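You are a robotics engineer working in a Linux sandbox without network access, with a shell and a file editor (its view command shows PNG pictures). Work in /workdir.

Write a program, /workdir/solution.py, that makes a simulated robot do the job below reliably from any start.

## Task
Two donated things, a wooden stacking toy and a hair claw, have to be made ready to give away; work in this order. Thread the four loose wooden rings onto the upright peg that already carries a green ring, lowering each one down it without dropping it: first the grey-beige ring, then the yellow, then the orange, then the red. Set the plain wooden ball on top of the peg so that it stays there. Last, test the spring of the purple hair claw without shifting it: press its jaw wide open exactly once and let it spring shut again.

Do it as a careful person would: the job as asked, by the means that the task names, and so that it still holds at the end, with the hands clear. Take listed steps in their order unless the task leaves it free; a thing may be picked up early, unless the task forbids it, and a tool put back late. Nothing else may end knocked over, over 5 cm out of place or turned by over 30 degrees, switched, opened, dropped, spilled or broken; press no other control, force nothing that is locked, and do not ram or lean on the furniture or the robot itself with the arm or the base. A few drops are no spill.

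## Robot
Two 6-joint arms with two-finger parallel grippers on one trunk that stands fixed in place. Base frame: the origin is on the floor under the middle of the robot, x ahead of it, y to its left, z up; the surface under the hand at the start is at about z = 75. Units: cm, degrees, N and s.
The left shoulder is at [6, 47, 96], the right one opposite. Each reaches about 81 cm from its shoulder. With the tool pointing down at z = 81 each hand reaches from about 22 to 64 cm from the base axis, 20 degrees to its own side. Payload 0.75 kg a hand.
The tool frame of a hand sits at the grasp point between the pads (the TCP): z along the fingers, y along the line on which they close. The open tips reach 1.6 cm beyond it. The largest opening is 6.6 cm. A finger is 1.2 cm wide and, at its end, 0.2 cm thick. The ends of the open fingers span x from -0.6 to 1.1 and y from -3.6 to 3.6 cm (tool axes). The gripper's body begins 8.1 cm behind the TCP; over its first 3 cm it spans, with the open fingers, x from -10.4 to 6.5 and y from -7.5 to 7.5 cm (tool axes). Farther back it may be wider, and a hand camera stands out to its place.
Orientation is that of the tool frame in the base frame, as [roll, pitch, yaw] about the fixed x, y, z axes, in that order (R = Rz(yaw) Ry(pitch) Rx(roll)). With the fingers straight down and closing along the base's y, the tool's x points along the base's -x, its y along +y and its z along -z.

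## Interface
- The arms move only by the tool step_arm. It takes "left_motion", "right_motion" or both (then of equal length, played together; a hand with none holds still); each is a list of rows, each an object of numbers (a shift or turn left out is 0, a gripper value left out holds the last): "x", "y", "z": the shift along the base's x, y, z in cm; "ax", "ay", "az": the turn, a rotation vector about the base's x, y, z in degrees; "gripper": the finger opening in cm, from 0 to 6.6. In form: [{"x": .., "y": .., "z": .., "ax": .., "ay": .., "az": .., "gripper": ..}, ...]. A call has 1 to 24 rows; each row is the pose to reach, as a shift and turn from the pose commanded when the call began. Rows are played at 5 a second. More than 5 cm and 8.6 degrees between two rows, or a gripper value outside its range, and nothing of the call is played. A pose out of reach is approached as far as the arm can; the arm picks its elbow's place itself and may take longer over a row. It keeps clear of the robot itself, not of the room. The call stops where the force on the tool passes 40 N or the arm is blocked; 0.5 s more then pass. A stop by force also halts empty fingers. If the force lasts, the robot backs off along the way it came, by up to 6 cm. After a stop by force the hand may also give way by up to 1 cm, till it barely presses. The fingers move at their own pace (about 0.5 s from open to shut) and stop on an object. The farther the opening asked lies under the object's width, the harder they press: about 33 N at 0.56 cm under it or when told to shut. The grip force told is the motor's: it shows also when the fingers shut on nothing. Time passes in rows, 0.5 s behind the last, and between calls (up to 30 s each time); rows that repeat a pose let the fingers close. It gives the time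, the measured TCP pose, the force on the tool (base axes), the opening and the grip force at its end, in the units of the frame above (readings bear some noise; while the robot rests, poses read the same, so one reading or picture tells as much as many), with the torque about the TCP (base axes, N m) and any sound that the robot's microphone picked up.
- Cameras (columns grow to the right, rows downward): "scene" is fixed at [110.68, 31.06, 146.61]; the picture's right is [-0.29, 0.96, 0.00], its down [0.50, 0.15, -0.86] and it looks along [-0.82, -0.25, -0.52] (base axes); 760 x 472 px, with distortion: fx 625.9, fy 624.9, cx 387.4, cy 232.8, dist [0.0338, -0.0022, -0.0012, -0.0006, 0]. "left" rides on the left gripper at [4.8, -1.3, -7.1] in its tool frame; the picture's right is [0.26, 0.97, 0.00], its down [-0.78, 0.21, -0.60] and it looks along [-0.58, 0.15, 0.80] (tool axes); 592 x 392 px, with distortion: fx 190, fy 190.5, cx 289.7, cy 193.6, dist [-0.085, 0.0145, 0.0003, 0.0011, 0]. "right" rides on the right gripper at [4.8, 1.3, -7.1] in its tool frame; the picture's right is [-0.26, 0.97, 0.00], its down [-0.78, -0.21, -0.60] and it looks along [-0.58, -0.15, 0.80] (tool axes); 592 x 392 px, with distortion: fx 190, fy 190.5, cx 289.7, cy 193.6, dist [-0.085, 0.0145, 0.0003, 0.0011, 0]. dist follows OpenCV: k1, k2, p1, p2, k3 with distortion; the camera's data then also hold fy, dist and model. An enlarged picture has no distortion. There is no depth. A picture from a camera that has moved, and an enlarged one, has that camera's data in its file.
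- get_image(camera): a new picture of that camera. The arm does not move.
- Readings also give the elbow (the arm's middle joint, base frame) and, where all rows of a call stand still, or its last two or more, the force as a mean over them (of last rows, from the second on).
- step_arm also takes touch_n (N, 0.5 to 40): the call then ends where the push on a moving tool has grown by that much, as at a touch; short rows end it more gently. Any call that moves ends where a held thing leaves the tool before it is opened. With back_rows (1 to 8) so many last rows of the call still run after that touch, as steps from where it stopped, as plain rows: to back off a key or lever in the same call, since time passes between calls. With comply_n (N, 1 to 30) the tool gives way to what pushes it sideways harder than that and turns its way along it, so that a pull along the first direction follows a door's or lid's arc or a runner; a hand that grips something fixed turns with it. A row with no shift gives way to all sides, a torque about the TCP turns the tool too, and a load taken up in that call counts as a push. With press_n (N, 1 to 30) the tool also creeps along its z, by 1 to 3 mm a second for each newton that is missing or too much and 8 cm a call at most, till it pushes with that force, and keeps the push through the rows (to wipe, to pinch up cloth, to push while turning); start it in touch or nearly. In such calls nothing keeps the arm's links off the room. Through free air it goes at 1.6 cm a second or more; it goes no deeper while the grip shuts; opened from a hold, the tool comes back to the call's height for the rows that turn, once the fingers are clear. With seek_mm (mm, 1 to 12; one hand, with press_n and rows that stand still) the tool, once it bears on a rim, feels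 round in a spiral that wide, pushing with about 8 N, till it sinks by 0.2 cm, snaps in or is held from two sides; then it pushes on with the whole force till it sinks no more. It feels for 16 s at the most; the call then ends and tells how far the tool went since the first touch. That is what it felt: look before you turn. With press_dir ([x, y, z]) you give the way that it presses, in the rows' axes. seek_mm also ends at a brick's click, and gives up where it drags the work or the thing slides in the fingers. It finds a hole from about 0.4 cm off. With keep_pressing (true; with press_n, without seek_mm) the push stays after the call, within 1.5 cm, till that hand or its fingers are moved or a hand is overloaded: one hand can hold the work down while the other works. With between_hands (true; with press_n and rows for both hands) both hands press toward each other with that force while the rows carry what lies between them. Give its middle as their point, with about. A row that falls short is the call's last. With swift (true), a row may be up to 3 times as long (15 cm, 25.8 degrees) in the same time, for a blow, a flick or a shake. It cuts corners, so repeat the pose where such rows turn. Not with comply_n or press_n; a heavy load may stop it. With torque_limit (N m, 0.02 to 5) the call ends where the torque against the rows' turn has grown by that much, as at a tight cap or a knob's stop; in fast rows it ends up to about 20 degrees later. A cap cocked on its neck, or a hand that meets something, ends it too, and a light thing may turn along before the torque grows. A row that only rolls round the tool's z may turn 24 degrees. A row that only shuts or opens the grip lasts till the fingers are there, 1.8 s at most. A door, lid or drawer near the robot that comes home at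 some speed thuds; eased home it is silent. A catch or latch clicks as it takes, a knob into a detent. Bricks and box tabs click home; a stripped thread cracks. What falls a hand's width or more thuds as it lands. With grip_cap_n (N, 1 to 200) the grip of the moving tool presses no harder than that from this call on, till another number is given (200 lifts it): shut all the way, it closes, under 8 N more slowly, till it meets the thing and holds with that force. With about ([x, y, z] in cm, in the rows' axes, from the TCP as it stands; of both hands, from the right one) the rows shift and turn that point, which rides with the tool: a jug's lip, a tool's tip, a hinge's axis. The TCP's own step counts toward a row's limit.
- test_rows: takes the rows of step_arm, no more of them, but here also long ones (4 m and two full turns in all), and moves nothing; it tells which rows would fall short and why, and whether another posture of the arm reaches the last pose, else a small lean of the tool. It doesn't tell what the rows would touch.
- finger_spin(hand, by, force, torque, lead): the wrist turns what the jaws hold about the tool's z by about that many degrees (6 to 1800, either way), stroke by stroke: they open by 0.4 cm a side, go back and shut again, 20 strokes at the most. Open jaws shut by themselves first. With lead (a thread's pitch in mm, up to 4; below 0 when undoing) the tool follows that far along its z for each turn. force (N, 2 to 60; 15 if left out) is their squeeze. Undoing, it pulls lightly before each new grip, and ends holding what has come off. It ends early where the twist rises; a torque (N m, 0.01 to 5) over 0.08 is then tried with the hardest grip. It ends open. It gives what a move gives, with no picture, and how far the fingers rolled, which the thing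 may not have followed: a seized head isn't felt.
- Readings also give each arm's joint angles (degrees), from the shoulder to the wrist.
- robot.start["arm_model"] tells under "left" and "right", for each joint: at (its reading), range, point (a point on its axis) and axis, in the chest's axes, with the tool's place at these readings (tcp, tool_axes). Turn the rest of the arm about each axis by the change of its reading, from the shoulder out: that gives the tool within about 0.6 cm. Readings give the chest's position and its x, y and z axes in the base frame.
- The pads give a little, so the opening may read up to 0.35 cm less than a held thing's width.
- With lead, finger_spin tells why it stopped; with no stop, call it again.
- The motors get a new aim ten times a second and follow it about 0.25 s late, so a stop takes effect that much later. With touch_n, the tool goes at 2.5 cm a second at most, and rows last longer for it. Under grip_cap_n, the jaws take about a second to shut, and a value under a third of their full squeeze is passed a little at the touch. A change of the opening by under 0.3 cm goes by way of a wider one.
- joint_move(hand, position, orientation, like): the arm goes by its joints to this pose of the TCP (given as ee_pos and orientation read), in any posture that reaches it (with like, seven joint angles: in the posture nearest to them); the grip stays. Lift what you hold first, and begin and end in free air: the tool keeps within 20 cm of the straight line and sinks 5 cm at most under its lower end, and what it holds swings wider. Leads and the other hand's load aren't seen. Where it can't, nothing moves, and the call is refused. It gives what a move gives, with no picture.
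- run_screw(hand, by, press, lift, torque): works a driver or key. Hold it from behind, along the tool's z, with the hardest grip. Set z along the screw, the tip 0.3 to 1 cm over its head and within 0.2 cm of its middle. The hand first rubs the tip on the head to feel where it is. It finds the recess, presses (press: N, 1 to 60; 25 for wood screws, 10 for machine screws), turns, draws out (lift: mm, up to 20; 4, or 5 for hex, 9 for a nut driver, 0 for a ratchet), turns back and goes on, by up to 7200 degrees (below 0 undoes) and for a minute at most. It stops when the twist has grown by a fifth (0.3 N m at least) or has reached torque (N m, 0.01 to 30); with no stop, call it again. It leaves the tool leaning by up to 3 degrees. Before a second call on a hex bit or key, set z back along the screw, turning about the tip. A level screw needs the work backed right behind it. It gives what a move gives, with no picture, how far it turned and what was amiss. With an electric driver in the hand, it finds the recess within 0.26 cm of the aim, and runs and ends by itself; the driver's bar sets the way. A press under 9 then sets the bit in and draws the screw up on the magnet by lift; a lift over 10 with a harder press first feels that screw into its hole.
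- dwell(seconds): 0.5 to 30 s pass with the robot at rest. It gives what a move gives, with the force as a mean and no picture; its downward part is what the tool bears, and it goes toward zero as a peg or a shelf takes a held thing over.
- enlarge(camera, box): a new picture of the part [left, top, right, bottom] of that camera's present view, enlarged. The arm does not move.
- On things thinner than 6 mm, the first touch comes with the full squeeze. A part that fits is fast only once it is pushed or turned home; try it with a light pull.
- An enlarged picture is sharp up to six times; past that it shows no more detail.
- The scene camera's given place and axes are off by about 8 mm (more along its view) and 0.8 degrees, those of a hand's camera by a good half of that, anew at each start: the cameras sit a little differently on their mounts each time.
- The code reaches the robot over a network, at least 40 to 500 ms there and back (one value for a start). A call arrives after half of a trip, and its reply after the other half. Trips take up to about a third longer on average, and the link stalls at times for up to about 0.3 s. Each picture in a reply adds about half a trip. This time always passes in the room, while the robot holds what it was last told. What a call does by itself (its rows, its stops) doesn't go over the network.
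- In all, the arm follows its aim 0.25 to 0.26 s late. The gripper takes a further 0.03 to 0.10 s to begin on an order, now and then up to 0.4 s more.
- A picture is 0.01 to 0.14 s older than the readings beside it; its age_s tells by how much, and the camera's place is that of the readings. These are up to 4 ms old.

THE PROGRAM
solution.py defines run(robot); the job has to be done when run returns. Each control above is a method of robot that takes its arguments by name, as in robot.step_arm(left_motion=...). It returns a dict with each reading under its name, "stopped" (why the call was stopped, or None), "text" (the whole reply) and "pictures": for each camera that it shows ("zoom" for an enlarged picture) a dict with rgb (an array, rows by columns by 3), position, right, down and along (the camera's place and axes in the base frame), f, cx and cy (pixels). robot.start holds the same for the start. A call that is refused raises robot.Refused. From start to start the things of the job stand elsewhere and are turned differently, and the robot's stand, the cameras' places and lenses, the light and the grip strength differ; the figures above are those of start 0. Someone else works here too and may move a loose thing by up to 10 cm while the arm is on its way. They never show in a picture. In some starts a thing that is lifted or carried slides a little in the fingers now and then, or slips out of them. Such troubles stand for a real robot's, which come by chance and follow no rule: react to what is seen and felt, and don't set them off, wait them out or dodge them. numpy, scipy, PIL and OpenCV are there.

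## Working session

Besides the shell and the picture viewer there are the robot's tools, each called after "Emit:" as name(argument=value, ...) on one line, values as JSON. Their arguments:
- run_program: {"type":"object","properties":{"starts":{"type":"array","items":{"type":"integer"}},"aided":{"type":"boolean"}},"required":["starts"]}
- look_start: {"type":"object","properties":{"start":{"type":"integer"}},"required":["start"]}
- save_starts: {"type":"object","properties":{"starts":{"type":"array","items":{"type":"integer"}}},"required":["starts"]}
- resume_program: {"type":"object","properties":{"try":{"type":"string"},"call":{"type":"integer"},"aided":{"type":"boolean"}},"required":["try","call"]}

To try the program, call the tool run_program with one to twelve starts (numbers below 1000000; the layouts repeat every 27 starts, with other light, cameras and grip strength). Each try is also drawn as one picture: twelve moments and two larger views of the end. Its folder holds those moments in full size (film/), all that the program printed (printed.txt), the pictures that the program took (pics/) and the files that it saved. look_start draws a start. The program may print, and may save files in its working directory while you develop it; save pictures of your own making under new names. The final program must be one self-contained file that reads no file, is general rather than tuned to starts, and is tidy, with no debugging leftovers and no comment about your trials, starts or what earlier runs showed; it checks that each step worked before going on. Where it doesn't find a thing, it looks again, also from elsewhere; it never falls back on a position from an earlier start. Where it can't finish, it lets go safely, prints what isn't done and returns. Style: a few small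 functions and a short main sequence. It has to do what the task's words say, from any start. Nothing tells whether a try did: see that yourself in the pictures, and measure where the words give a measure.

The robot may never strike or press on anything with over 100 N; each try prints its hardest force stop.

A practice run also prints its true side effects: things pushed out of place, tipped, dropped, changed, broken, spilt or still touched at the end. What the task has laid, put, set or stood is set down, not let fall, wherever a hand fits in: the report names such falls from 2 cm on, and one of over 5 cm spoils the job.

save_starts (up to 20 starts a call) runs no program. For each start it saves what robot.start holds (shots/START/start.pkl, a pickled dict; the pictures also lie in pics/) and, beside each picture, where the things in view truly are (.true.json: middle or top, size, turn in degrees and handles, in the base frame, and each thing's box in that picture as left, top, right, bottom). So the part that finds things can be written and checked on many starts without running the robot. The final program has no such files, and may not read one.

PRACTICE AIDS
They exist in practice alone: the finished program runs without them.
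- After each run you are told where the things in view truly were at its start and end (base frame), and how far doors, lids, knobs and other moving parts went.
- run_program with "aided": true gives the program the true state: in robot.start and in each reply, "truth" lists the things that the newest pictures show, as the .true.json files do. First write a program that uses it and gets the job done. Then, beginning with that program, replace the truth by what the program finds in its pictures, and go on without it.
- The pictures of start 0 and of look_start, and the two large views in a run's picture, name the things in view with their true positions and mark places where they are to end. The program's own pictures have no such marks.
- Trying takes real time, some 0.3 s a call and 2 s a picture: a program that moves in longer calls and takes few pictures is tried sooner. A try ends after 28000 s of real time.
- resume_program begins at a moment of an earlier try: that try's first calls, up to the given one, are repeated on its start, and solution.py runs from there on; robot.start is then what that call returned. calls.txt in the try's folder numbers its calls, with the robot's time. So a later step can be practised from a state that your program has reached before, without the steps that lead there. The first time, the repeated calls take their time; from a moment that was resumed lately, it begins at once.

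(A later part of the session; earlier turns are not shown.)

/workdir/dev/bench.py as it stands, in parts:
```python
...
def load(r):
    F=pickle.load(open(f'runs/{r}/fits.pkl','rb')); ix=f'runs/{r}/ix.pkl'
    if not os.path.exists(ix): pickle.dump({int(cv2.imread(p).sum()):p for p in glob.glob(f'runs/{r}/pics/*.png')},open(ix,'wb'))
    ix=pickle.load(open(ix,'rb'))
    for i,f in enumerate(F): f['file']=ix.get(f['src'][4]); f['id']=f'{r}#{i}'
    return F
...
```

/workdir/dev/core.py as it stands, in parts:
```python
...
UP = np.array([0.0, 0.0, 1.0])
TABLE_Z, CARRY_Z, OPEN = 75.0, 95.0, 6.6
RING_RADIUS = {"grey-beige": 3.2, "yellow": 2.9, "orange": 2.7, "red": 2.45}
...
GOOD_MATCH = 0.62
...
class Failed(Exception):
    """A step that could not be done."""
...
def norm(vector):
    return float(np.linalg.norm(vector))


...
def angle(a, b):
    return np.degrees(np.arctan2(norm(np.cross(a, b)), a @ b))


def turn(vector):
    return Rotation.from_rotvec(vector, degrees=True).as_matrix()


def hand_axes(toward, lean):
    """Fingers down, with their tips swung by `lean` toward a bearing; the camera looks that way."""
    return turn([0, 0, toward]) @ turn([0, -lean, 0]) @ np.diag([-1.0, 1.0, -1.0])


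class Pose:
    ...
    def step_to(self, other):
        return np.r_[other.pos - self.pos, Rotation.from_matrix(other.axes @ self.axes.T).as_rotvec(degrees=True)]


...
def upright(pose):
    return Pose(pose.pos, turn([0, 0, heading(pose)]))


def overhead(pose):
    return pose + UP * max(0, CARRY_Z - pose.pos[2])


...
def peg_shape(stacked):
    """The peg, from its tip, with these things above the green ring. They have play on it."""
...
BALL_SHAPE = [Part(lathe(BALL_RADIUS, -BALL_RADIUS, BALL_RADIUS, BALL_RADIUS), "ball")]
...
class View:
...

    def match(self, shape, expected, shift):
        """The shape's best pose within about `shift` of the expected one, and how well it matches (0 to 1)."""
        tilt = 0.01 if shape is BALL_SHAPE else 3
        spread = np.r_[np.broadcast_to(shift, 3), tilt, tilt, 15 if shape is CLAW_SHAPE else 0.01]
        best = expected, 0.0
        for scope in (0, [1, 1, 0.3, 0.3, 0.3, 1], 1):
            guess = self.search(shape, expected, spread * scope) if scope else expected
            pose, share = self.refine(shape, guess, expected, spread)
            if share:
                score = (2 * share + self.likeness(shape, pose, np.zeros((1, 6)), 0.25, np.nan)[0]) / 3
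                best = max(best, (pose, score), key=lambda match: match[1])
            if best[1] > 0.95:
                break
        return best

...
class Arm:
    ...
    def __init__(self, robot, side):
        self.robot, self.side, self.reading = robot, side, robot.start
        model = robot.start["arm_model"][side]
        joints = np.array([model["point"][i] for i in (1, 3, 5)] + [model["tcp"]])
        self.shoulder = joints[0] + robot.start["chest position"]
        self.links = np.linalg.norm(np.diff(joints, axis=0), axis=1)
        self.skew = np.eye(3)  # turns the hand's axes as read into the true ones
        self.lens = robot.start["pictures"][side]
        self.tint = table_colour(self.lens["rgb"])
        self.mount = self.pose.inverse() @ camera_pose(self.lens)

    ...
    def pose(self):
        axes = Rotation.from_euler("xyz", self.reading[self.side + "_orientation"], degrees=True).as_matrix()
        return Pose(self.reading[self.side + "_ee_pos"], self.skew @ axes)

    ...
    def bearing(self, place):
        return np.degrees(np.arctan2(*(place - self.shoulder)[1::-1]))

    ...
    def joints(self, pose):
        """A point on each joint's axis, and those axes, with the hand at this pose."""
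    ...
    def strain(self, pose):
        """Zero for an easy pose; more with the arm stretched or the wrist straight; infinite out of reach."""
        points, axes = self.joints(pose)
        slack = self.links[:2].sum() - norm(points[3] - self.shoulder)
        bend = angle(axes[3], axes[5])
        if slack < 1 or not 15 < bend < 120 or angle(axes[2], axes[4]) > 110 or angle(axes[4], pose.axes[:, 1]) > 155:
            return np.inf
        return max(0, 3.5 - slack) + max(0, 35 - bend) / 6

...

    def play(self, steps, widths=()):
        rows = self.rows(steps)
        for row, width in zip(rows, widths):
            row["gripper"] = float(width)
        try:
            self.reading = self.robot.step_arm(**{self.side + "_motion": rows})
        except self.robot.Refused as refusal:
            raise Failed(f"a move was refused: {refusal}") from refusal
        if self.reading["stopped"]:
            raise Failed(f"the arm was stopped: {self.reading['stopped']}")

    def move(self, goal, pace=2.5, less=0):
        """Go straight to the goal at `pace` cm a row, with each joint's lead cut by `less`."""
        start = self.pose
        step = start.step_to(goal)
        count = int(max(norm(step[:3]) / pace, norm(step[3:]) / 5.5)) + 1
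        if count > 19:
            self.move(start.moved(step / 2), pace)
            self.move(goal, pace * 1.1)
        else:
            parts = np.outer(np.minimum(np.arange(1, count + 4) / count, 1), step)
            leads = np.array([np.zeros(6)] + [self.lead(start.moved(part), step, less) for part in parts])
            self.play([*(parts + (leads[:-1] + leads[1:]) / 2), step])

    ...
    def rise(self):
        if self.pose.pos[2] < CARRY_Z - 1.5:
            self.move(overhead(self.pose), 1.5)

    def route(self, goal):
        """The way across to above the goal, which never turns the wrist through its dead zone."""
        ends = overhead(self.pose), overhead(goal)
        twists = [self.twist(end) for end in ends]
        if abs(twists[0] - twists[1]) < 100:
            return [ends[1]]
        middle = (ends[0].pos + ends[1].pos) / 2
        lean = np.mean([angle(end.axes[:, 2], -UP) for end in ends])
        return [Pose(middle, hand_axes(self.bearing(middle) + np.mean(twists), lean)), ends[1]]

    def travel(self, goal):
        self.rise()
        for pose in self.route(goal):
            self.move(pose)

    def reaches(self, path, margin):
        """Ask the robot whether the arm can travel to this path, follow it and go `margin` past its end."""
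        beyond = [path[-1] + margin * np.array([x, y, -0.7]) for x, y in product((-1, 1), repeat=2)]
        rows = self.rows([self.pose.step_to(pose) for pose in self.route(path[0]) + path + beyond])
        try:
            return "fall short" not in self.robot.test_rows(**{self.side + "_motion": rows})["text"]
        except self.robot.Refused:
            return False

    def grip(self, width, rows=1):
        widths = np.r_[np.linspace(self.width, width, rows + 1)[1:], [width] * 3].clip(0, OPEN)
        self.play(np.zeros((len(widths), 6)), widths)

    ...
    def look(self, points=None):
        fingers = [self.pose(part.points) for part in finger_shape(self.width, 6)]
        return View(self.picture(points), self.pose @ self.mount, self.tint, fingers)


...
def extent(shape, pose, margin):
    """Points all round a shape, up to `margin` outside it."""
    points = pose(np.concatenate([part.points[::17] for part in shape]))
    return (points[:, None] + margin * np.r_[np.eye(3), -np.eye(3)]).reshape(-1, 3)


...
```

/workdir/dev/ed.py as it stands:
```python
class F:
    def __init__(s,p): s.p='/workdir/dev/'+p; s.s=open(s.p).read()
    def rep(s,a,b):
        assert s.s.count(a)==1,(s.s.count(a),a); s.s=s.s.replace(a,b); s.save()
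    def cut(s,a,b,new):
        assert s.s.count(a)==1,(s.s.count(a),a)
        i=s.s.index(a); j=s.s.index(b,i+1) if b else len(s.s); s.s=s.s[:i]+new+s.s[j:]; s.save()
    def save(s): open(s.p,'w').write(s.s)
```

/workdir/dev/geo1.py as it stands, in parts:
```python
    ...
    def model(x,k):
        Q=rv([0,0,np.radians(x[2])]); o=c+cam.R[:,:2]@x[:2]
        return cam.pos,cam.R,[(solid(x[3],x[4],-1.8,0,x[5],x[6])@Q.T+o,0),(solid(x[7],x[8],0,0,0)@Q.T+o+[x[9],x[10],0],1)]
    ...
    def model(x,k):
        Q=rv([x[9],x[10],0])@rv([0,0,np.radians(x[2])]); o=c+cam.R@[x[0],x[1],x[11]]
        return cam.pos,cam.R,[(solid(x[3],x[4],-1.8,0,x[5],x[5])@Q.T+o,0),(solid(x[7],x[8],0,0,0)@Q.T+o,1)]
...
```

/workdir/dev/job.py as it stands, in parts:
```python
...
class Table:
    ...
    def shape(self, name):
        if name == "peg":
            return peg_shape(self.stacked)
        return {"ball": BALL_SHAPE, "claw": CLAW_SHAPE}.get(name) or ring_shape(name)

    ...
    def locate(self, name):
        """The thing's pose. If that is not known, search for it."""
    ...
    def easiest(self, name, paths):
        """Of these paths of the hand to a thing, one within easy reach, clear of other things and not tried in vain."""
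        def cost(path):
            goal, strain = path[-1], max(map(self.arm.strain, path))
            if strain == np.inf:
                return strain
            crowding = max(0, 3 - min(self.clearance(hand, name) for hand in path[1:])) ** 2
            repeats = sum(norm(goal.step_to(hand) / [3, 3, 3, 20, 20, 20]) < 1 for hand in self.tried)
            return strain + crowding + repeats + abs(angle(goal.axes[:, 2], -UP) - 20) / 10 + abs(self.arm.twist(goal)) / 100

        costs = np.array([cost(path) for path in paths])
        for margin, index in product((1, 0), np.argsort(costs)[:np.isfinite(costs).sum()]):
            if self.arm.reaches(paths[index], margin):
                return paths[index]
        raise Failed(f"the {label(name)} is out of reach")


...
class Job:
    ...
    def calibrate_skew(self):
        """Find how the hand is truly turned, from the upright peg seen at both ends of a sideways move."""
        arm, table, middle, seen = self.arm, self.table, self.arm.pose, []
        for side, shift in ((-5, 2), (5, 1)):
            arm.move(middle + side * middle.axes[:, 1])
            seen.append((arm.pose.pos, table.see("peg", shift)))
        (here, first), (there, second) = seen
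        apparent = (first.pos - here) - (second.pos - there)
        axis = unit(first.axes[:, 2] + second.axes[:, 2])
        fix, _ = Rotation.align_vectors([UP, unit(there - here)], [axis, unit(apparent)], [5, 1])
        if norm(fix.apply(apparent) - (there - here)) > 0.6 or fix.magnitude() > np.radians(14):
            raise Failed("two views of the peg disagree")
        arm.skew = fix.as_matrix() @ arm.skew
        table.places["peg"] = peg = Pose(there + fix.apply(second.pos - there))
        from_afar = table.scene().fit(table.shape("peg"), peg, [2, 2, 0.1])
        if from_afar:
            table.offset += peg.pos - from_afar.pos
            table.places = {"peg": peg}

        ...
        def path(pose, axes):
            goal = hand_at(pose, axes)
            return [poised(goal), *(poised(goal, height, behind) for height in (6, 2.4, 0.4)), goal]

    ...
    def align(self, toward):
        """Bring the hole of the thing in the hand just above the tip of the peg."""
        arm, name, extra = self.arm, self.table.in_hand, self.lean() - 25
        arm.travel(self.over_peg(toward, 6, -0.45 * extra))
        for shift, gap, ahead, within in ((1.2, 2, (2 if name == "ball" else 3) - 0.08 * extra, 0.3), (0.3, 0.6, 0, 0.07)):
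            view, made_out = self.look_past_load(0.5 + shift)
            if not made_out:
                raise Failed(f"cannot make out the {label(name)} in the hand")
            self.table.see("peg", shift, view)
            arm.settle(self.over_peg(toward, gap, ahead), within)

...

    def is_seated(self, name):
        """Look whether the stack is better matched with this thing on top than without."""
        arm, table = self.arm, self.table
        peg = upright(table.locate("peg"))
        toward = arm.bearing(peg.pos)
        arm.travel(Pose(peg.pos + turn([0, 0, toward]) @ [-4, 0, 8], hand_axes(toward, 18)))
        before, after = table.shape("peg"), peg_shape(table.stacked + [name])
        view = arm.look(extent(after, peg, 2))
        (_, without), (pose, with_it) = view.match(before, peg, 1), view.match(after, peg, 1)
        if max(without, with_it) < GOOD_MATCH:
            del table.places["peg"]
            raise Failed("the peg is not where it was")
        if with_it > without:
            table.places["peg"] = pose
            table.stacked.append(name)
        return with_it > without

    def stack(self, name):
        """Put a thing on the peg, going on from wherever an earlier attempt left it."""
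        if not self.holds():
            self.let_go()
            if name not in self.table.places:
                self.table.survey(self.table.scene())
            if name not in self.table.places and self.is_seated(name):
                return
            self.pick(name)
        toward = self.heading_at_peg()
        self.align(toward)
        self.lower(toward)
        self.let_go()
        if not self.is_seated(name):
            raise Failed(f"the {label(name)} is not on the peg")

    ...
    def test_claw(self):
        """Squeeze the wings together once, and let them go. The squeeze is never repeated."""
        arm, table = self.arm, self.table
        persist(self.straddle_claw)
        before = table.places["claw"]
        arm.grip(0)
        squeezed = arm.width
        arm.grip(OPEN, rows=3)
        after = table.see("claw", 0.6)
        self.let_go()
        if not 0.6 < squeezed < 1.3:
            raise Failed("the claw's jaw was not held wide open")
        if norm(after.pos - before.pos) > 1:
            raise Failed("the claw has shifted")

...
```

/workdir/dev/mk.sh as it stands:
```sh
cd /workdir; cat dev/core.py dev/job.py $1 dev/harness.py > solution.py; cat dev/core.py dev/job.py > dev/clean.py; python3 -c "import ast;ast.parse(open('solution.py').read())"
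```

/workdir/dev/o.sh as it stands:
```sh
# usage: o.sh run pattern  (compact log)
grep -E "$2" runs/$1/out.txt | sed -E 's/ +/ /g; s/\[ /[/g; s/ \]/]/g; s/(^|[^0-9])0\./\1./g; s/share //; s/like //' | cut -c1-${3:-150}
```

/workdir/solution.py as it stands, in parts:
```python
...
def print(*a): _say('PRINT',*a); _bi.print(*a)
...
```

View /workdir/view/a.png

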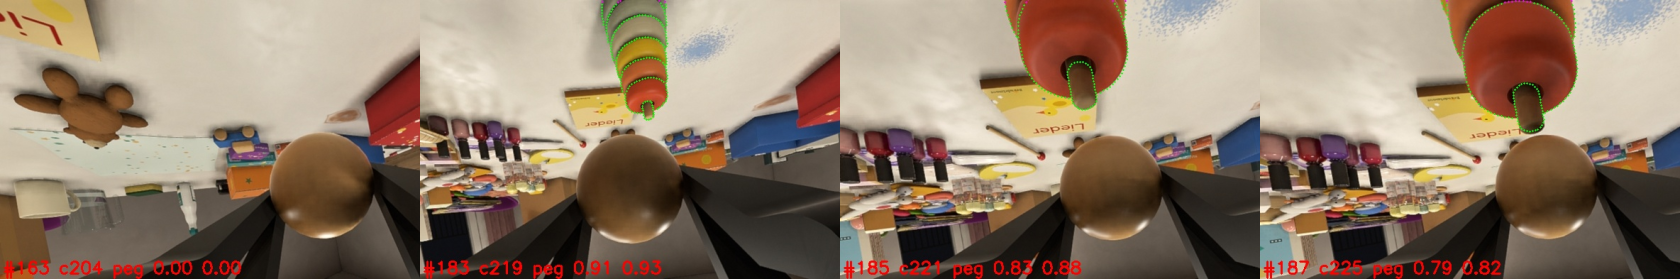

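```bash
cd /workdir && for s in 015_start23 015_start24 015_start13 015_start1; do echo $s; sh dev/o.sh $s 'claw|grip|mv|thud' 150 | tail -n 11 | head -9| sed 's/F .*//'; done
```

```text
015_start23
206 374s mv [.03 .11 -2.08] miss [-.08 .1 -.09] 
207 374s fit#175 claw .91 1.00 ok d [.07 -.02 .09] [.5 1. -.1] err [.27 -. .13] true [34.6, .0, 78.1] [.0, -1.0, .0] now -.0
208 376s mv [.15 -.11 -.23] miss [-.01 -.05 -.01] 
209 376s fit#176 claw .89 1.00 ok d [-.01 -.01 .01] [.7 .9 -.1] err [.25 -.01 .14] true [34.6, .0, 78.1] [.0, -1.0, .0] now -.0
210 378s grip (3.6,) 3.63 .0 [34.86 -.2 80.66]
211 380s !! None ['heard: thud']
211 380s grip (0,) .98 32.8 [34.83 .01 80.86]
212 382s grip (6.6,) 6.58 .0 [34.81 .01 80.86]
213 382s fit#177 claw .95 1.00 ok d [.01 .14 -.04] [.6 -.7 -7.9] err [.26 .03 .1] true [34.6, .1, 78.1] [-.14, -.99, .0] now -.0
015_start24
266 440s mv [-.1 .1 .35] miss [.03 -.16 -.27] 
267 441s mv [-.03 .16 .27] miss [.06 -.14 -.16] 
268 442s mv [-.06 .14 .16] miss [.1 -.03 -.01] 
269 442s fit#200 claw .78 1.00 ok d [-.06 -.07 -.05] [2. 1.6 .1] err [1.11 .59 -.41] true [34.6, .0, 78.1] [.0, -1.0, .0] now -.0
270 444s grip (3.6,) 3.53 .1 [35.91 .45 80.08]
271 446s !! None ['heard: thud']
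271 446s grip (0,) 1.0 33.2 [35.88 .53 80.44]
272 448s grip (6.6,) 6.59 .0 [35.87 .46 80.16]
273 448s fit#201 claw .90 1.00 ok d [.67 .3 -.05] [2.3 -1.6 3.2] err [1.18 .59 -.45] true [35.2, .3, 78.1] [.05, -1.0, .0] now -.0
015_start13
211 464s mv [-.08 -.12 -.21] miss [-.11 -.12 -.1] 
212 466s mv [.11 .12 .1] miss [.03 .16 .13] 
213 468s mv [-.03 -.16 -.13] miss [.01 -.04 -.09] 
214 468s fit#160 claw .88 1.00 ok d [-.03 -.01 .01] [.3 -1.9 -.] err [.2 -.34 -.08] true [34.6, .0, 78.1] [.0, -1.0, .0] now -.0
215 471s grip (3.6,) 3.52 .0 [34.85 -.56 80.27]
216 473s !! None ['heard: thud']
216 473s grip (0,) .99 32.0 [34.76 -.47 80.42]
217 475s grip (6.6,) 6.58 .1 [34.75 -.48 80.41]
218 475s fit#161 claw .91 1.00 ok d [.08 -.1 .] [.4 -1.2 .2] err [.28 -.34 -.08] true [34.6, -.1, 78.1] [.0, -1.0, .0] now -.0
015_start1
260 391s mv [.14 .04 -.35] miss [.05 -.11 -.] 
261 392s mv [-.05 .11 .] miss [.06 .19 .04] 
262 394s mv [-.06 -.19 -.04] miss [.02 .06 -.03] 
263 394s fit#143 claw .87 1.00 ok d [.01 -.01 .03] [-1.1 .9 -.] err [.49 -.35 .16] true [29.6, .0, 78.1] [.0, -1.0, .0] now -.0
264 396s grip (3.6,) 3.58 .1 [30.08 -.52 80.48]
265 398s !! None ['heard: thud']
265 398s grip (0,) 1.0 27.8 [30.05 -.46 80.65]
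266 401s grip (6.6,) 6.61 .1 [30.02 -.59 80.63]
267 401s fit#144 claw .89 1.00 ok d [-.05 .06 -.02] [-1.2 1. .4] err [.54 -.39 .14] true [29.5, .1, 78.1] [.01, -1.0, .0] now -.0
```

```bash
cd /workdir && cat > dev/x_claw.py <<'E'
CAP=None; ROWS=3
def show(robot,tag):
    r=robot.get_image(camera='right')
    t={x['name']:x for x in r['truth']}
    j,c=t.get('hair claw jaw',{}),t.get('hair claw',{})
    print(tag,j.get('pivot'),j.get('axis'),j.get('now'),c.get('centre'),c.get('yaw'),c.get('tilt'))
def run(robot):
    show(robot,'pre')
    r=robot.step_arm(right_motion=[{'gripper':0}]*7,**({'grip_cap_n':CAP} if CAP else {}))
    print(r['right_width'],r['right_finger_force'],r['stopped'],r.get('heard'))
    show(robot,'sq')
    w=r['right_width']
    r=robot.step_arm(right_motion=[{'gripper':w+(6.6-w)*(i+1)/ROWS-1e-6} for i in range(ROWS)]+[{'gripper':6.6}]*2)
    print(r['right_width'],r['stopped'],r.get('heard'))
    show(robot,'end')
E
cp dev/x_claw.py solution.py; grep -E '^ *(209|210|211) ' runs/015_start23/calls.txt | cut -c1-100
```

```text
209 376.0 s enlarge
210 378.0 s step_arm
211 379.6 s step_arm
```

Emit:
resume_program(try="015_start23", call=210, aided=true)

```text
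start 23: the program ran to its end; ended at 382 s after 5 calls; force stops 0; side effects: none; picture: runs/016_start23/film.png
truly, at the start (base frame, cm): stacking ring middle [51.4, -16.8, 75.9], turned 78.0 degrees; stacking peg middle [35.7, -21.9, 81.3], turned 96.0 degrees; stacking ring middle [40.6, -11.6, 75.9], turned -108.0 degrees; stacking ring middle [38.9, -35.0, 75.9], turned -84.0 degrees; stacking ring middle [22.4, -21.4, 75.9], turned 25.0 degrees; wooden ball middle [60.8, -17.2, 77.2], turned 52.0 degrees; hair claw jaw middle [35.8, 0.0, 76.7], turned to -0.0 degrees (shut 0.0, open 60.0); hair claw middle [33.4, 0.0, 77.2], turned -90.0 degrees; stacking ring middle [35.7, -21.9, 77.7], turned 96.0 degrees; gift box lid middle [54.9, 27.0, 83.9], turned -88.0 degrees
truly, at the end (base frame, cm): stacking ring middle [35.6, -22.0, 79.6], turned 54.0 degrees; stacking peg middle [35.7, -21.9, 81.3], turned 96.0 degrees; stacking ring middle [35.5, -22.0, 81.4], turned 7.0 degrees; stacking ring middle [35.5, -22.0, 83.3], turned -135.0 degrees; stacking ring middle [35.6, -22.0, 85.1], turned -92.0 degrees; wooden ball middle [35.6, -21.9, 88.3], turned 63.0 degrees; hair claw jaw middle [35.8, 0.5, 76.7], turned to -0.0 degrees (shut 0.0, open 60.0); hair claw middle [33.4, 0.4, 77.2], turned -88.0 degrees; stacking ring middle [35.7, -21.9, 77.7], turned 96.0 degrees; gift box middle [54.9, 27.0, 79.8], turned -88.0 degrees; gift box lid middle [54.9, 27.0, 83.9], turned -88.0 degrees; packing card middle [47.0, 59.0, 75.0], turned -90.0 degrees; song book middle [56.1, -33.0, 75.6], turned -102.0 degrees
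truly, parts that move: hair claw jaw turns from 0 (shut) to 60 (open) degrees: -0 at the start, -0 to 60 on the way, -0 at the end; rear wheels turns from 0 (shut) to 360 (open) degrees: -0 at the start, -0 to -0 on the way, -0 at the end; front wheels turns from 0 (shut) to 360 (open) degrees: -0 at the start, -0 to -0 on the way, -0 at the end
pre [34.6, 0.0, 78.1] [0.0, -1.0, 0.0] -0.0 [33.4, 0.0, 77.2] -90.0 0
0.96 33.2 None thud
sq [34.6, 0.2, 77.7] [0.0, -1.0, 0.0] 60.0 [33.1, 0.2, 77.6] -90.0 31
6.6 None None
end [34.6, 0.4, 78.1] [0.03, -1.0, 0.0] -0.0 [33.4, 0.4, 77.2] -88.0 0
```

```bash
cd /workdir && sed 's/^CAP=.*/CAP=12; ROWS=12/' dev/x_claw.py > solution.py
```

```text
(no output)
```

Emit:
resume_program(try="015_start23", call=210, aided=true)

```text
start 23: the program ran to its end; ended at 386 s after 5 calls; force stops 0; side effects: none; picture: runs/017_start23/film.png
truly, at the start (base frame, cm): stacking ring middle [51.4, -16.8, 75.9], turned 78.0 degrees; stacking peg middle [35.7, -21.9, 81.3], turned 96.0 degrees; stacking ring middle [40.6, -11.6, 75.9], turned -108.0 degrees; stacking ring middle [38.9, -35.0, 75.9], turned -84.0 degrees; stacking ring middle [22.4, -21.4, 75.9], turned 25.0 degrees; wooden ball middle [60.8, -17.2, 77.2], turned 52.0 degrees; hair claw jaw middle [35.8, 0.0, 76.7], turned to -0.0 degrees (shut 0.0, open 60.0); hair claw middle [33.4, 0.0, 77.2], turned -90.0 degrees; stacking ring middle [35.7, -21.9, 77.7], turned 96.0 degrees; gift box lid middle [54.9, 27.0, 83.9], turned -88.0 degrees
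truly, at the end (base frame, cm): stacking ring middle [35.6, -22.0, 79.6], turned 54.0 degrees; stacking peg middle [35.7, -21.9, 81.3], turned 96.0 degrees; stacking ring middle [35.5, -22.0, 81.4], turned 7.0 degrees; stacking ring middle [35.5, -22.0, 83.3], turned -135.0 degrees; stacking ring middle [35.6, -22.0, 85.1], turned -92.0 degrees; wooden ball middle [35.6, -21.9, 88.3], turned 63.0 degrees; hair claw jaw middle [35.6, 0.0, 76.7], turned to -0.0 degrees (shut 0.0, open 60.0); hair claw middle [33.1, 0.0, 77.2], turned -90.0 degrees; stacking ring middle [35.7, -21.9, 77.7], turned 96.0 degrees; gift box middle [54.9, 27.0, 79.8], turned -88.0 degrees; gift box lid middle [54.9, 27.0, 83.9], turned -88.0 degrees; packing card middle [47.0, 59.0, 75.0], turned -90.0 degrees; ink pad middle [59.0, 55.0, 75.8], turned -90.0 degrees; song book middle [56.1, -33.0, 75.6], turned -102.0 degrees; kitchen scale tare button middle [68.4, 51.5, 76.9], slid to -0.0 (shut 0.0, open 0.2)
truly, parts that move: hair claw jaw turns from 0 (shut) to 60 (open) degrees: -0 at the start, -0 to 52.4 on the way, -0 at the end; kitchen scale tare button slides from 0 (shut) to 2 (open) mm: -0 at the start, -0 to -0 on the way, -0 at the end
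pre [34.6, 0.0, 78.1] [0.0, -1.0, 0.0] -0.0 [33.4, 0.0, 77.2] -90.0 0
1.35 9.6 None None
sq [34.2, 0.0, 78.0] [0.0, -1.0, 0.0] 52.4 [32.8, 0.0, 78.2] -90.0 45
6.59 None None
end [34.3, 0.0, 78.1] [0.0, -1.0, 0.0] -0.0 [33.1, 0.0, 77.2] -90.0 0
```

Emit:
resume_program(try="015_start24", call=270, aided=true)

```text
start 24: the program ran to its end; ended at 452 s after 5 calls; force stops 0; side effects: none; picture: runs/018_start24/film.png
truly, at the start (base frame, cm): stacking ring middle [50.4, -16.3, 75.9], turned -131.0 degrees; stacking peg middle [36.5, -25.0, 81.3], turned -64.0 degrees; stacking ring middle [41.4, -14.4, 75.9], turned 89.0 degrees; stacking ring middle [38.4, -39.2, 75.9], turned -74.0 degrees; stacking ring middle [25.3, -31.7, 75.9], turned -30.0 degrees; wooden ball middle [59.4, 0.9, 77.2], turned -79.0 degrees; hair claw jaw middle [35.8, 0.0, 76.7], turned to -0.0 degrees (shut 0.0, open 60.0); gift box lid middle [54.9, 27.0, 83.9], turned -88.0 degrees; stacking ring middle [36.5, -25.0, 77.7], turned -64.0 degrees; packing card middle [47.0, 59.0, 75.0], turned -90.0 degrees; ink pad middle [59.0, 55.0, 75.8], turned -90.0 degrees; gift box middle [54.9, 27.0, 79.8], turned -88.0 degrees; rubber stamp middle [57.0, 65.0, 78.9], turned -90.0 degrees
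truly, at the end (base frame, cm): stacking ring middle [36.3, -25.1, 79.6], turned -136.0 degrees; stacking peg middle [36.5, -25.0, 81.3], turned -64.0 degrees; stacking ring middle [36.3, -25.1, 81.4], turned 91.0 degrees; stacking ring middle [36.4, -25.1, 83.3], turned -122.0 degrees; stacking ring middle [36.3, -25.0, 85.1], turned 37.0 degrees; wooden ball middle [36.5, -24.9, 88.3], turned -137.0 degrees; hair claw jaw middle [36.0, 0.1, 76.7], turned to -0.0 degrees (shut 0.0, open 60.0); hair claw middle [33.6, 0.1, 77.2], turned -90.0 degrees; stacking ring middle [36.5, -25.0, 77.7], turned -64.0 degrees; gift box middle [54.9, 27.0, 79.8], turned -88.0 degrees; gift box lid middle [54.9, 27.0, 83.9], turned -88.0 degrees; song book middle [56.1, -33.0, 75.6], turned -102.0 degrees; packing card middle [47.0, 59.0, 75.0], turned -90.0 degrees; ink pad middle [59.0, 55.0, 75.8], turned -90.0 degrees; rubber stamp middle [57.0, 65.0, 78.9], turned -90.0 degrees
truly, parts that move: hair claw jaw turns from 0 (shut) to 60 (open) degrees: -0 at the start, -0 to 60 on the way, -0 at the end; front wheels turns from 0 (shut) to 360 (open) degrees: -0 at the start, -0 to -0 on the way, -0 at the end
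pre [34.6, 0.0, 78.1] [0.0, -1.0, 0.0] -0.0 [33.4, 0.0, 77.2] -90.0 0
1.22 11.0 None thud
sq [34.3, 0.1, 78.0] [0.0, -1.0, 0.0] 60.0 [32.9, 0.1, 78.3] -90.0 49
6.59 None None
end [34.8, 0.1, 78.1] [0.0, -1.0, 0.0] -0.0 [33.6, 0.1, 77.2] -90.0 0
```

```bash
cd /workdir && sed 's/^CAP=.*/CAP=None; ROWS=12/' dev/x_claw.py > solution.py
```

```text
(no output)
```

Emit:
resume_program(try="015_start23", call=210, aided=true)

```text
start 23: the program ran to its end; ended at 384 s after 5 calls; force stops 0; side effects: none; picture: runs/019_start23/film.png
truly, at the start (base frame, cm): stacking ring middle [51.4, -16.8, 75.9], turned 78.0 degrees; stacking peg middle [35.7, -21.9, 81.3], turned 96.0 degrees; stacking ring middle [40.6, -11.6, 75.9], turned -108.0 degrees; stacking ring middle [38.9, -35.0, 75.9], turned -84.0 degrees; stacking ring middle [22.4, -21.4, 75.9], turned 25.0 degrees; wooden ball middle [60.8, -17.2, 77.2], turned 52.0 degrees; hair claw jaw middle [35.8, 0.0, 76.7], turned to -0.0 degrees (shut 0.0, open 60.0); hair claw middle [33.4, 0.0, 77.2], turned -90.0 degrees; stacking ring middle [35.7, -21.9, 77.7], turned 96.0 degrees; gift box lid middle [54.9, 27.0, 83.9], turned -88.0 degrees
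truly, at the end (base frame, cm): stacking ring middle [35.6, -22.0, 79.6], turned 54.0 degrees; stacking peg middle [35.7, -21.9, 81.3], turned 96.0 degrees; stacking ring middle [35.5, -22.0, 81.4], turned 7.0 degrees; stacking ring middle [35.5, -22.0, 83.3], turned -135.0 degrees; stacking ring middle [35.6, -22.0, 85.1], turned -92.0 degrees; wooden ball middle [35.6, -21.9, 88.3], turned 63.0 degrees; hair claw jaw middle [35.9, 0.2, 76.7], turned to -0.0 degrees (shut 0.0, open 60.0); hair claw middle [33.5, 0.2, 77.2], turned -90.0 degrees; stacking ring middle [35.7, -21.9, 77.7], turned 96.0 degrees; gift box middle [54.9, 27.0, 79.8], turned -88.0 degrees; gift box lid middle [54.9, 27.0, 83.9], turned -88.0 degrees; packing card middle [47.0, 59.0, 75.0], turned -90.0 degrees; ink pad middle [59.0, 55.0, 75.8], turned -90.0 degrees; song book middle [56.1, -33.0, 75.6], turned -102.0 degrees; kitchen scale tare button middle [68.4, 51.5, 76.9], slid to -0.0 (shut 0.0, open 0.2)
truly, parts that move: hair claw jaw turns from 0 (shut) to 60 (open) degrees: -0 at the start, -0 to 60 on the way, -0 at the end; kitchen scale tare button slides from 0 (shut) to 2 (open) mm: -0 at the start, -0 to -0 on the way, -0 at the end
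pre [34.6, 0.0, 78.1] [0.0, -1.0, 0.0] -0.0 [33.4, 0.0, 77.2] -90.0 0
0.96 33.2 None thud
sq [34.6, 0.2, 77.7] [0.0, -1.0, 0.0] 60.0 [33.1, 0.2, 77.6] -90.0 31
6.59 None None
end [34.6, 0.2, 78.1] [-0.01, -1.0, 0.0] -0.0 [33.5, 0.2, 77.2] -90.0 0
```

Emit:
resume_program(try="015_start24", call=270, aided=true)

```text
start 24: the program ran to its end; ended at 451 s after 5 calls; force stops 0; side effects: none; picture: runs/020_start24/film.png
truly, at the start (base frame, cm): stacking ring middle [50.4, -16.3, 75.9], turned -131.0 degrees; stacking peg middle [36.5, -25.0, 81.3], turned -64.0 degrees; stacking ring middle [41.4, -14.4, 75.9], turned 89.0 degrees; stacking ring middle [38.4, -39.2, 75.9], turned -74.0 degrees; stacking ring middle [25.3, -31.7, 75.9], turned -30.0 degrees; wooden ball middle [59.4, 0.9, 77.2], turned -79.0 degrees; hair claw jaw middle [35.8, 0.0, 76.7], turned to -0.0 degrees (shut 0.0, open 60.0); gift box lid middle [54.9, 27.0, 83.9], turned -88.0 degrees; stacking ring middle [36.5, -25.0, 77.7], turned -64.0 degrees; packing card middle [47.0, 59.0, 75.0], turned -90.0 degrees; ink pad middle [59.0, 55.0, 75.8], turned -90.0 degrees; gift box middle [54.9, 27.0, 79.8], turned -88.0 degrees; rubber stamp middle [57.0, 65.0, 78.9], turned -90.0 degrees
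truly, at the end (base frame, cm): stacking ring middle [36.3, -25.1, 79.6], turned -136.0 degrees; stacking peg middle [36.5, -25.0, 81.3], turned -64.0 degrees; stacking ring middle [36.3, -25.1, 81.4], turned 91.0 degrees; stacking ring middle [36.4, -25.1, 83.3], turned -122.0 degrees; stacking ring middle [36.3, -25.0, 85.1], turned 37.0 degrees; wooden ball middle [36.5, -24.9, 88.3], turned -137.0 degrees; hair claw jaw middle [36.2, 0.0, 76.7], turned to -0.0 degrees (shut 0.0, open 60.0); hair claw middle [33.8, 0.0, 77.2], turned -90.0 degrees; stacking ring middle [36.5, -25.0, 77.7], turned -64.0 degrees; gift box middle [54.9, 27.0, 79.8], turned -88.0 degrees; gift box lid middle [54.9, 27.0, 83.9], turned -88.0 degrees; song book middle [56.1, -33.0, 75.6], turned -102.0 degrees; packing card middle [47.0, 59.0, 75.0], turned -90.0 degrees; ink pad middle [59.0, 55.0, 75.8], turned -90.0 degrees; rubber stamp middle [57.0, 65.0, 78.9], turned -90.0 degrees
truly, parts that move: hair claw jaw turns from 0 (shut) to 60 (open) degrees: -0 at the start, -0 to 60 on the way, -0 at the end
pre [34.6, 0.0, 78.1] [0.0, -1.0, 0.0] -0.0 [33.4, 0.0, 77.2] -90.0 0
0.99 32.9 None thud
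sq [34.9, 0.0, 77.8] [0.0, -1.0, 0.04] 60.0 [33.4, 0.0, 77.6] -90.0 29
6.59 None None
end [34.9, 0.0, 78.1] [0.0, -1.0, 0.0] -0.0 [33.8, 0.0, 77.2] -90.0 0
```

```bash
cd /workdir && python3 - <<'E'
import sys; sys.path.insert(0,'dev')
from ed import F
c=F('core.py')
c.rep('75.0, 95.0, 6.6','75.0, 96.5, 6.6')
c.rep('''        self.skew = np.eye(3)''','''        self.stoop = angle(joints[1] - joints[0], UP) + model["range"][1][1] - model["at"][1]  # the upper arm's limit
        self.skew = np.eye(3)''')
c.rep('''        slack = self.links[:2].sum() - norm(points[3] - self.shoulder)
''','''        slack = min(self.links[:2].sum() - norm(points[3] - self.shoulder),
                    (self.stoop - angle(points[2] - self.shoulder, UP)) * 0.7)
''')
c.cut('    def play(self','    def move(self','''    def command(self, control, **arguments):
        try:
            self.reading = control(**arguments)
        except self.robot.Refused as refusal:
            raise Failed(f"a move was refused: {refusal}") from refusal
        if self.reading["stopped"]:
            raise Failed(f"the arm was stopped: {self.reading['stopped']}")

    def play(self, steps, widths=()):
        rows = self.rows(steps)
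        for row, width in zip(rows, widths):
            row["gripper"] = float(width)
        self.command(self.robot.step_arm, **{self.side + "_motion": rows})

''')
c.cut('    def route(self','    def grip(self','''    def travel(self, goal):
        """Go up, then across to above the goal, by the joints and with the wrist bent the usual way."""
        self.rise()
        orientation = Rotation.from_matrix(self.skew.T @ goal.axes).as_euler("xyz", degrees=True)
        self.command(self.robot.joint_move, hand=self.side, position=overhead(goal).pos.tolist(),
                     orientation=orientation.tolist(), like=[float(self.bearing(goal.pos)), 0, 0, 100, 0, 60, 0])

    def meets_body(self, path, margin):
        """Ask the robot whether the arm would meet its body on this path, or within `margin` of the end."""
        beyond = [path[-1] + margin * np.array([x, y, -0.7]) for x, y in product((-1, 1), repeat=2)]
        rows = self.rows([self.pose.step_to(pose) for pose in path + beyond])
        with suppress(self.robot.Refused):
            return "body" in self.robot.test_rows(**{self.side + "_motion": rows})["text"]
        return False

''')
c.rep('''    def match(self, shape, expected, shift):''','''    def match(self, shape, expected, shift, tilt=3):''')
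c.rep('''tilt = 0.01 if shape is BALL_SHAPE else 3''','''tilt = 0.01 if shape is BALL_SHAPE else tilt''')
j=F('job.py')
j.rep('''            if self.arm.reaches(paths[index], margin):''','''            if not self.arm.meets_body(paths[index], margin):''')
j.rep('- (there - here)) > 0.6 or','- (there - here)) > 1.5 or')
j.rep('arm.grip(OPEN, rows=3)','arm.grip(OPEN, rows=9)')
j.rep('-0.45 * extra','-0.33 * extra')
j.cut('    def is_seated(self','    def stack(self','''    def is_seated(self, name, trust=0):
        """Look whether the upright stack is better matched with this thing on top than without, give or take `trust`."""
        arm, table = self.arm, self.table
        peg = upright(table.locate("peg"))
        toward = arm.bearing(peg.pos)
        arm.travel(Pose(peg.pos + turn([0, 0, toward]) @ [-4, 0, 8], hand_axes(toward, 18)))
        shapes = table.shape("peg"), peg_shape(table.stacked + [name])
        view = arm.look(extent(shapes[1], peg, 2))
        matches = [view.match(shape, peg, 1) for shape in shapes]
        if max(score for _, score in matches) < GOOD_MATCH:
            del table.places["peg"]
            raise Failed("the peg is not where it was")
        without, with_it = (score - angle(pose.axes[:, 2], UP) / 50 for pose, score in matches)
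        if with_it + trust > without:
            table.places["peg"] = matches[1][0]
            table.stacked.append(name)
        return name in table.stacked

''')
j.rep('if not self.is_seated(name):','if not self.is_seated(name, 0.05):')
E
sh dev/mk.sh; cat > dev/seat.py <<'E'
import pickle,sys,glob,numpy as np
for d in sys.argv[1:]:
    F=[f for f in pickle.load(open(d+'/fits.pkl','rb')) if 'is_seated' in f['by'] and 'locate' not in f['by']]
    out=[]
    for a,b in zip(F[::2],F[1::2]):
        t=[np.degrees(np.arccos(min(1,f['got'][1][2,2]))) for f in (a,b)]
        out.append(f"{b['score']-a['score']:+.2f}/{b['score']-t[1]/50-a['score']+t[0]/50:+.2f}({t[1]:.0f})")
    print(d[5:],*out)
E
python3 dev/seat.py runs/013* runs/015*
```

```text
013_start1 +0.07/+0.17(0) +0.18/+0.18(0) +0.14/+0.12(1)
013_start13 +0.05/+0.11(0) +0.18/+0.18(0) +0.15/+0.15(0) +0.08/+0.08(0) -0.16/-0.17(1) -0.14/-0.15(0) -0.15/-0.15(0) -0.16/-0.16(0) -0.15/-0.16(1)
013_start17 +0.03/+0.12(0) +0.18/+0.18(0) +0.17/+0.18(2) +0.12/+0.13(1) +0.14/+0.15(0)
013_start4 -0.16/-0.23(4) +0.06/+0.15(0) +0.18/+0.18(1) +0.17/+0.17(0) +0.11/+0.11(0) +0.14/+0.15(1)
015_start1 +0.08/+0.17(0) +0.19/+0.19(0) +0.14/+0.12(1) +0.12/+0.13(1) +0.17/+0.18(2)
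015_start13 +0.06/+0.12(0) +0.18/+0.17(0) +0.15/+0.15(0) +0.07/+0.07(0) +0.15/+0.16(0)
015_start23 +0.03/+0.12(0) +0.16/+0.15(0) +0.15/+0.13(1) +0.13/+0.14(1) -0.18/-0.19(2) +0.16/+0.17(1)
015_start24 -0.01/+0.07(0) +0.02/+0.11(0) +0.19/+0.17(1) +0.19/+0.20(1) +0.11/+0.12(1) +0.13/+0.15(4)
```

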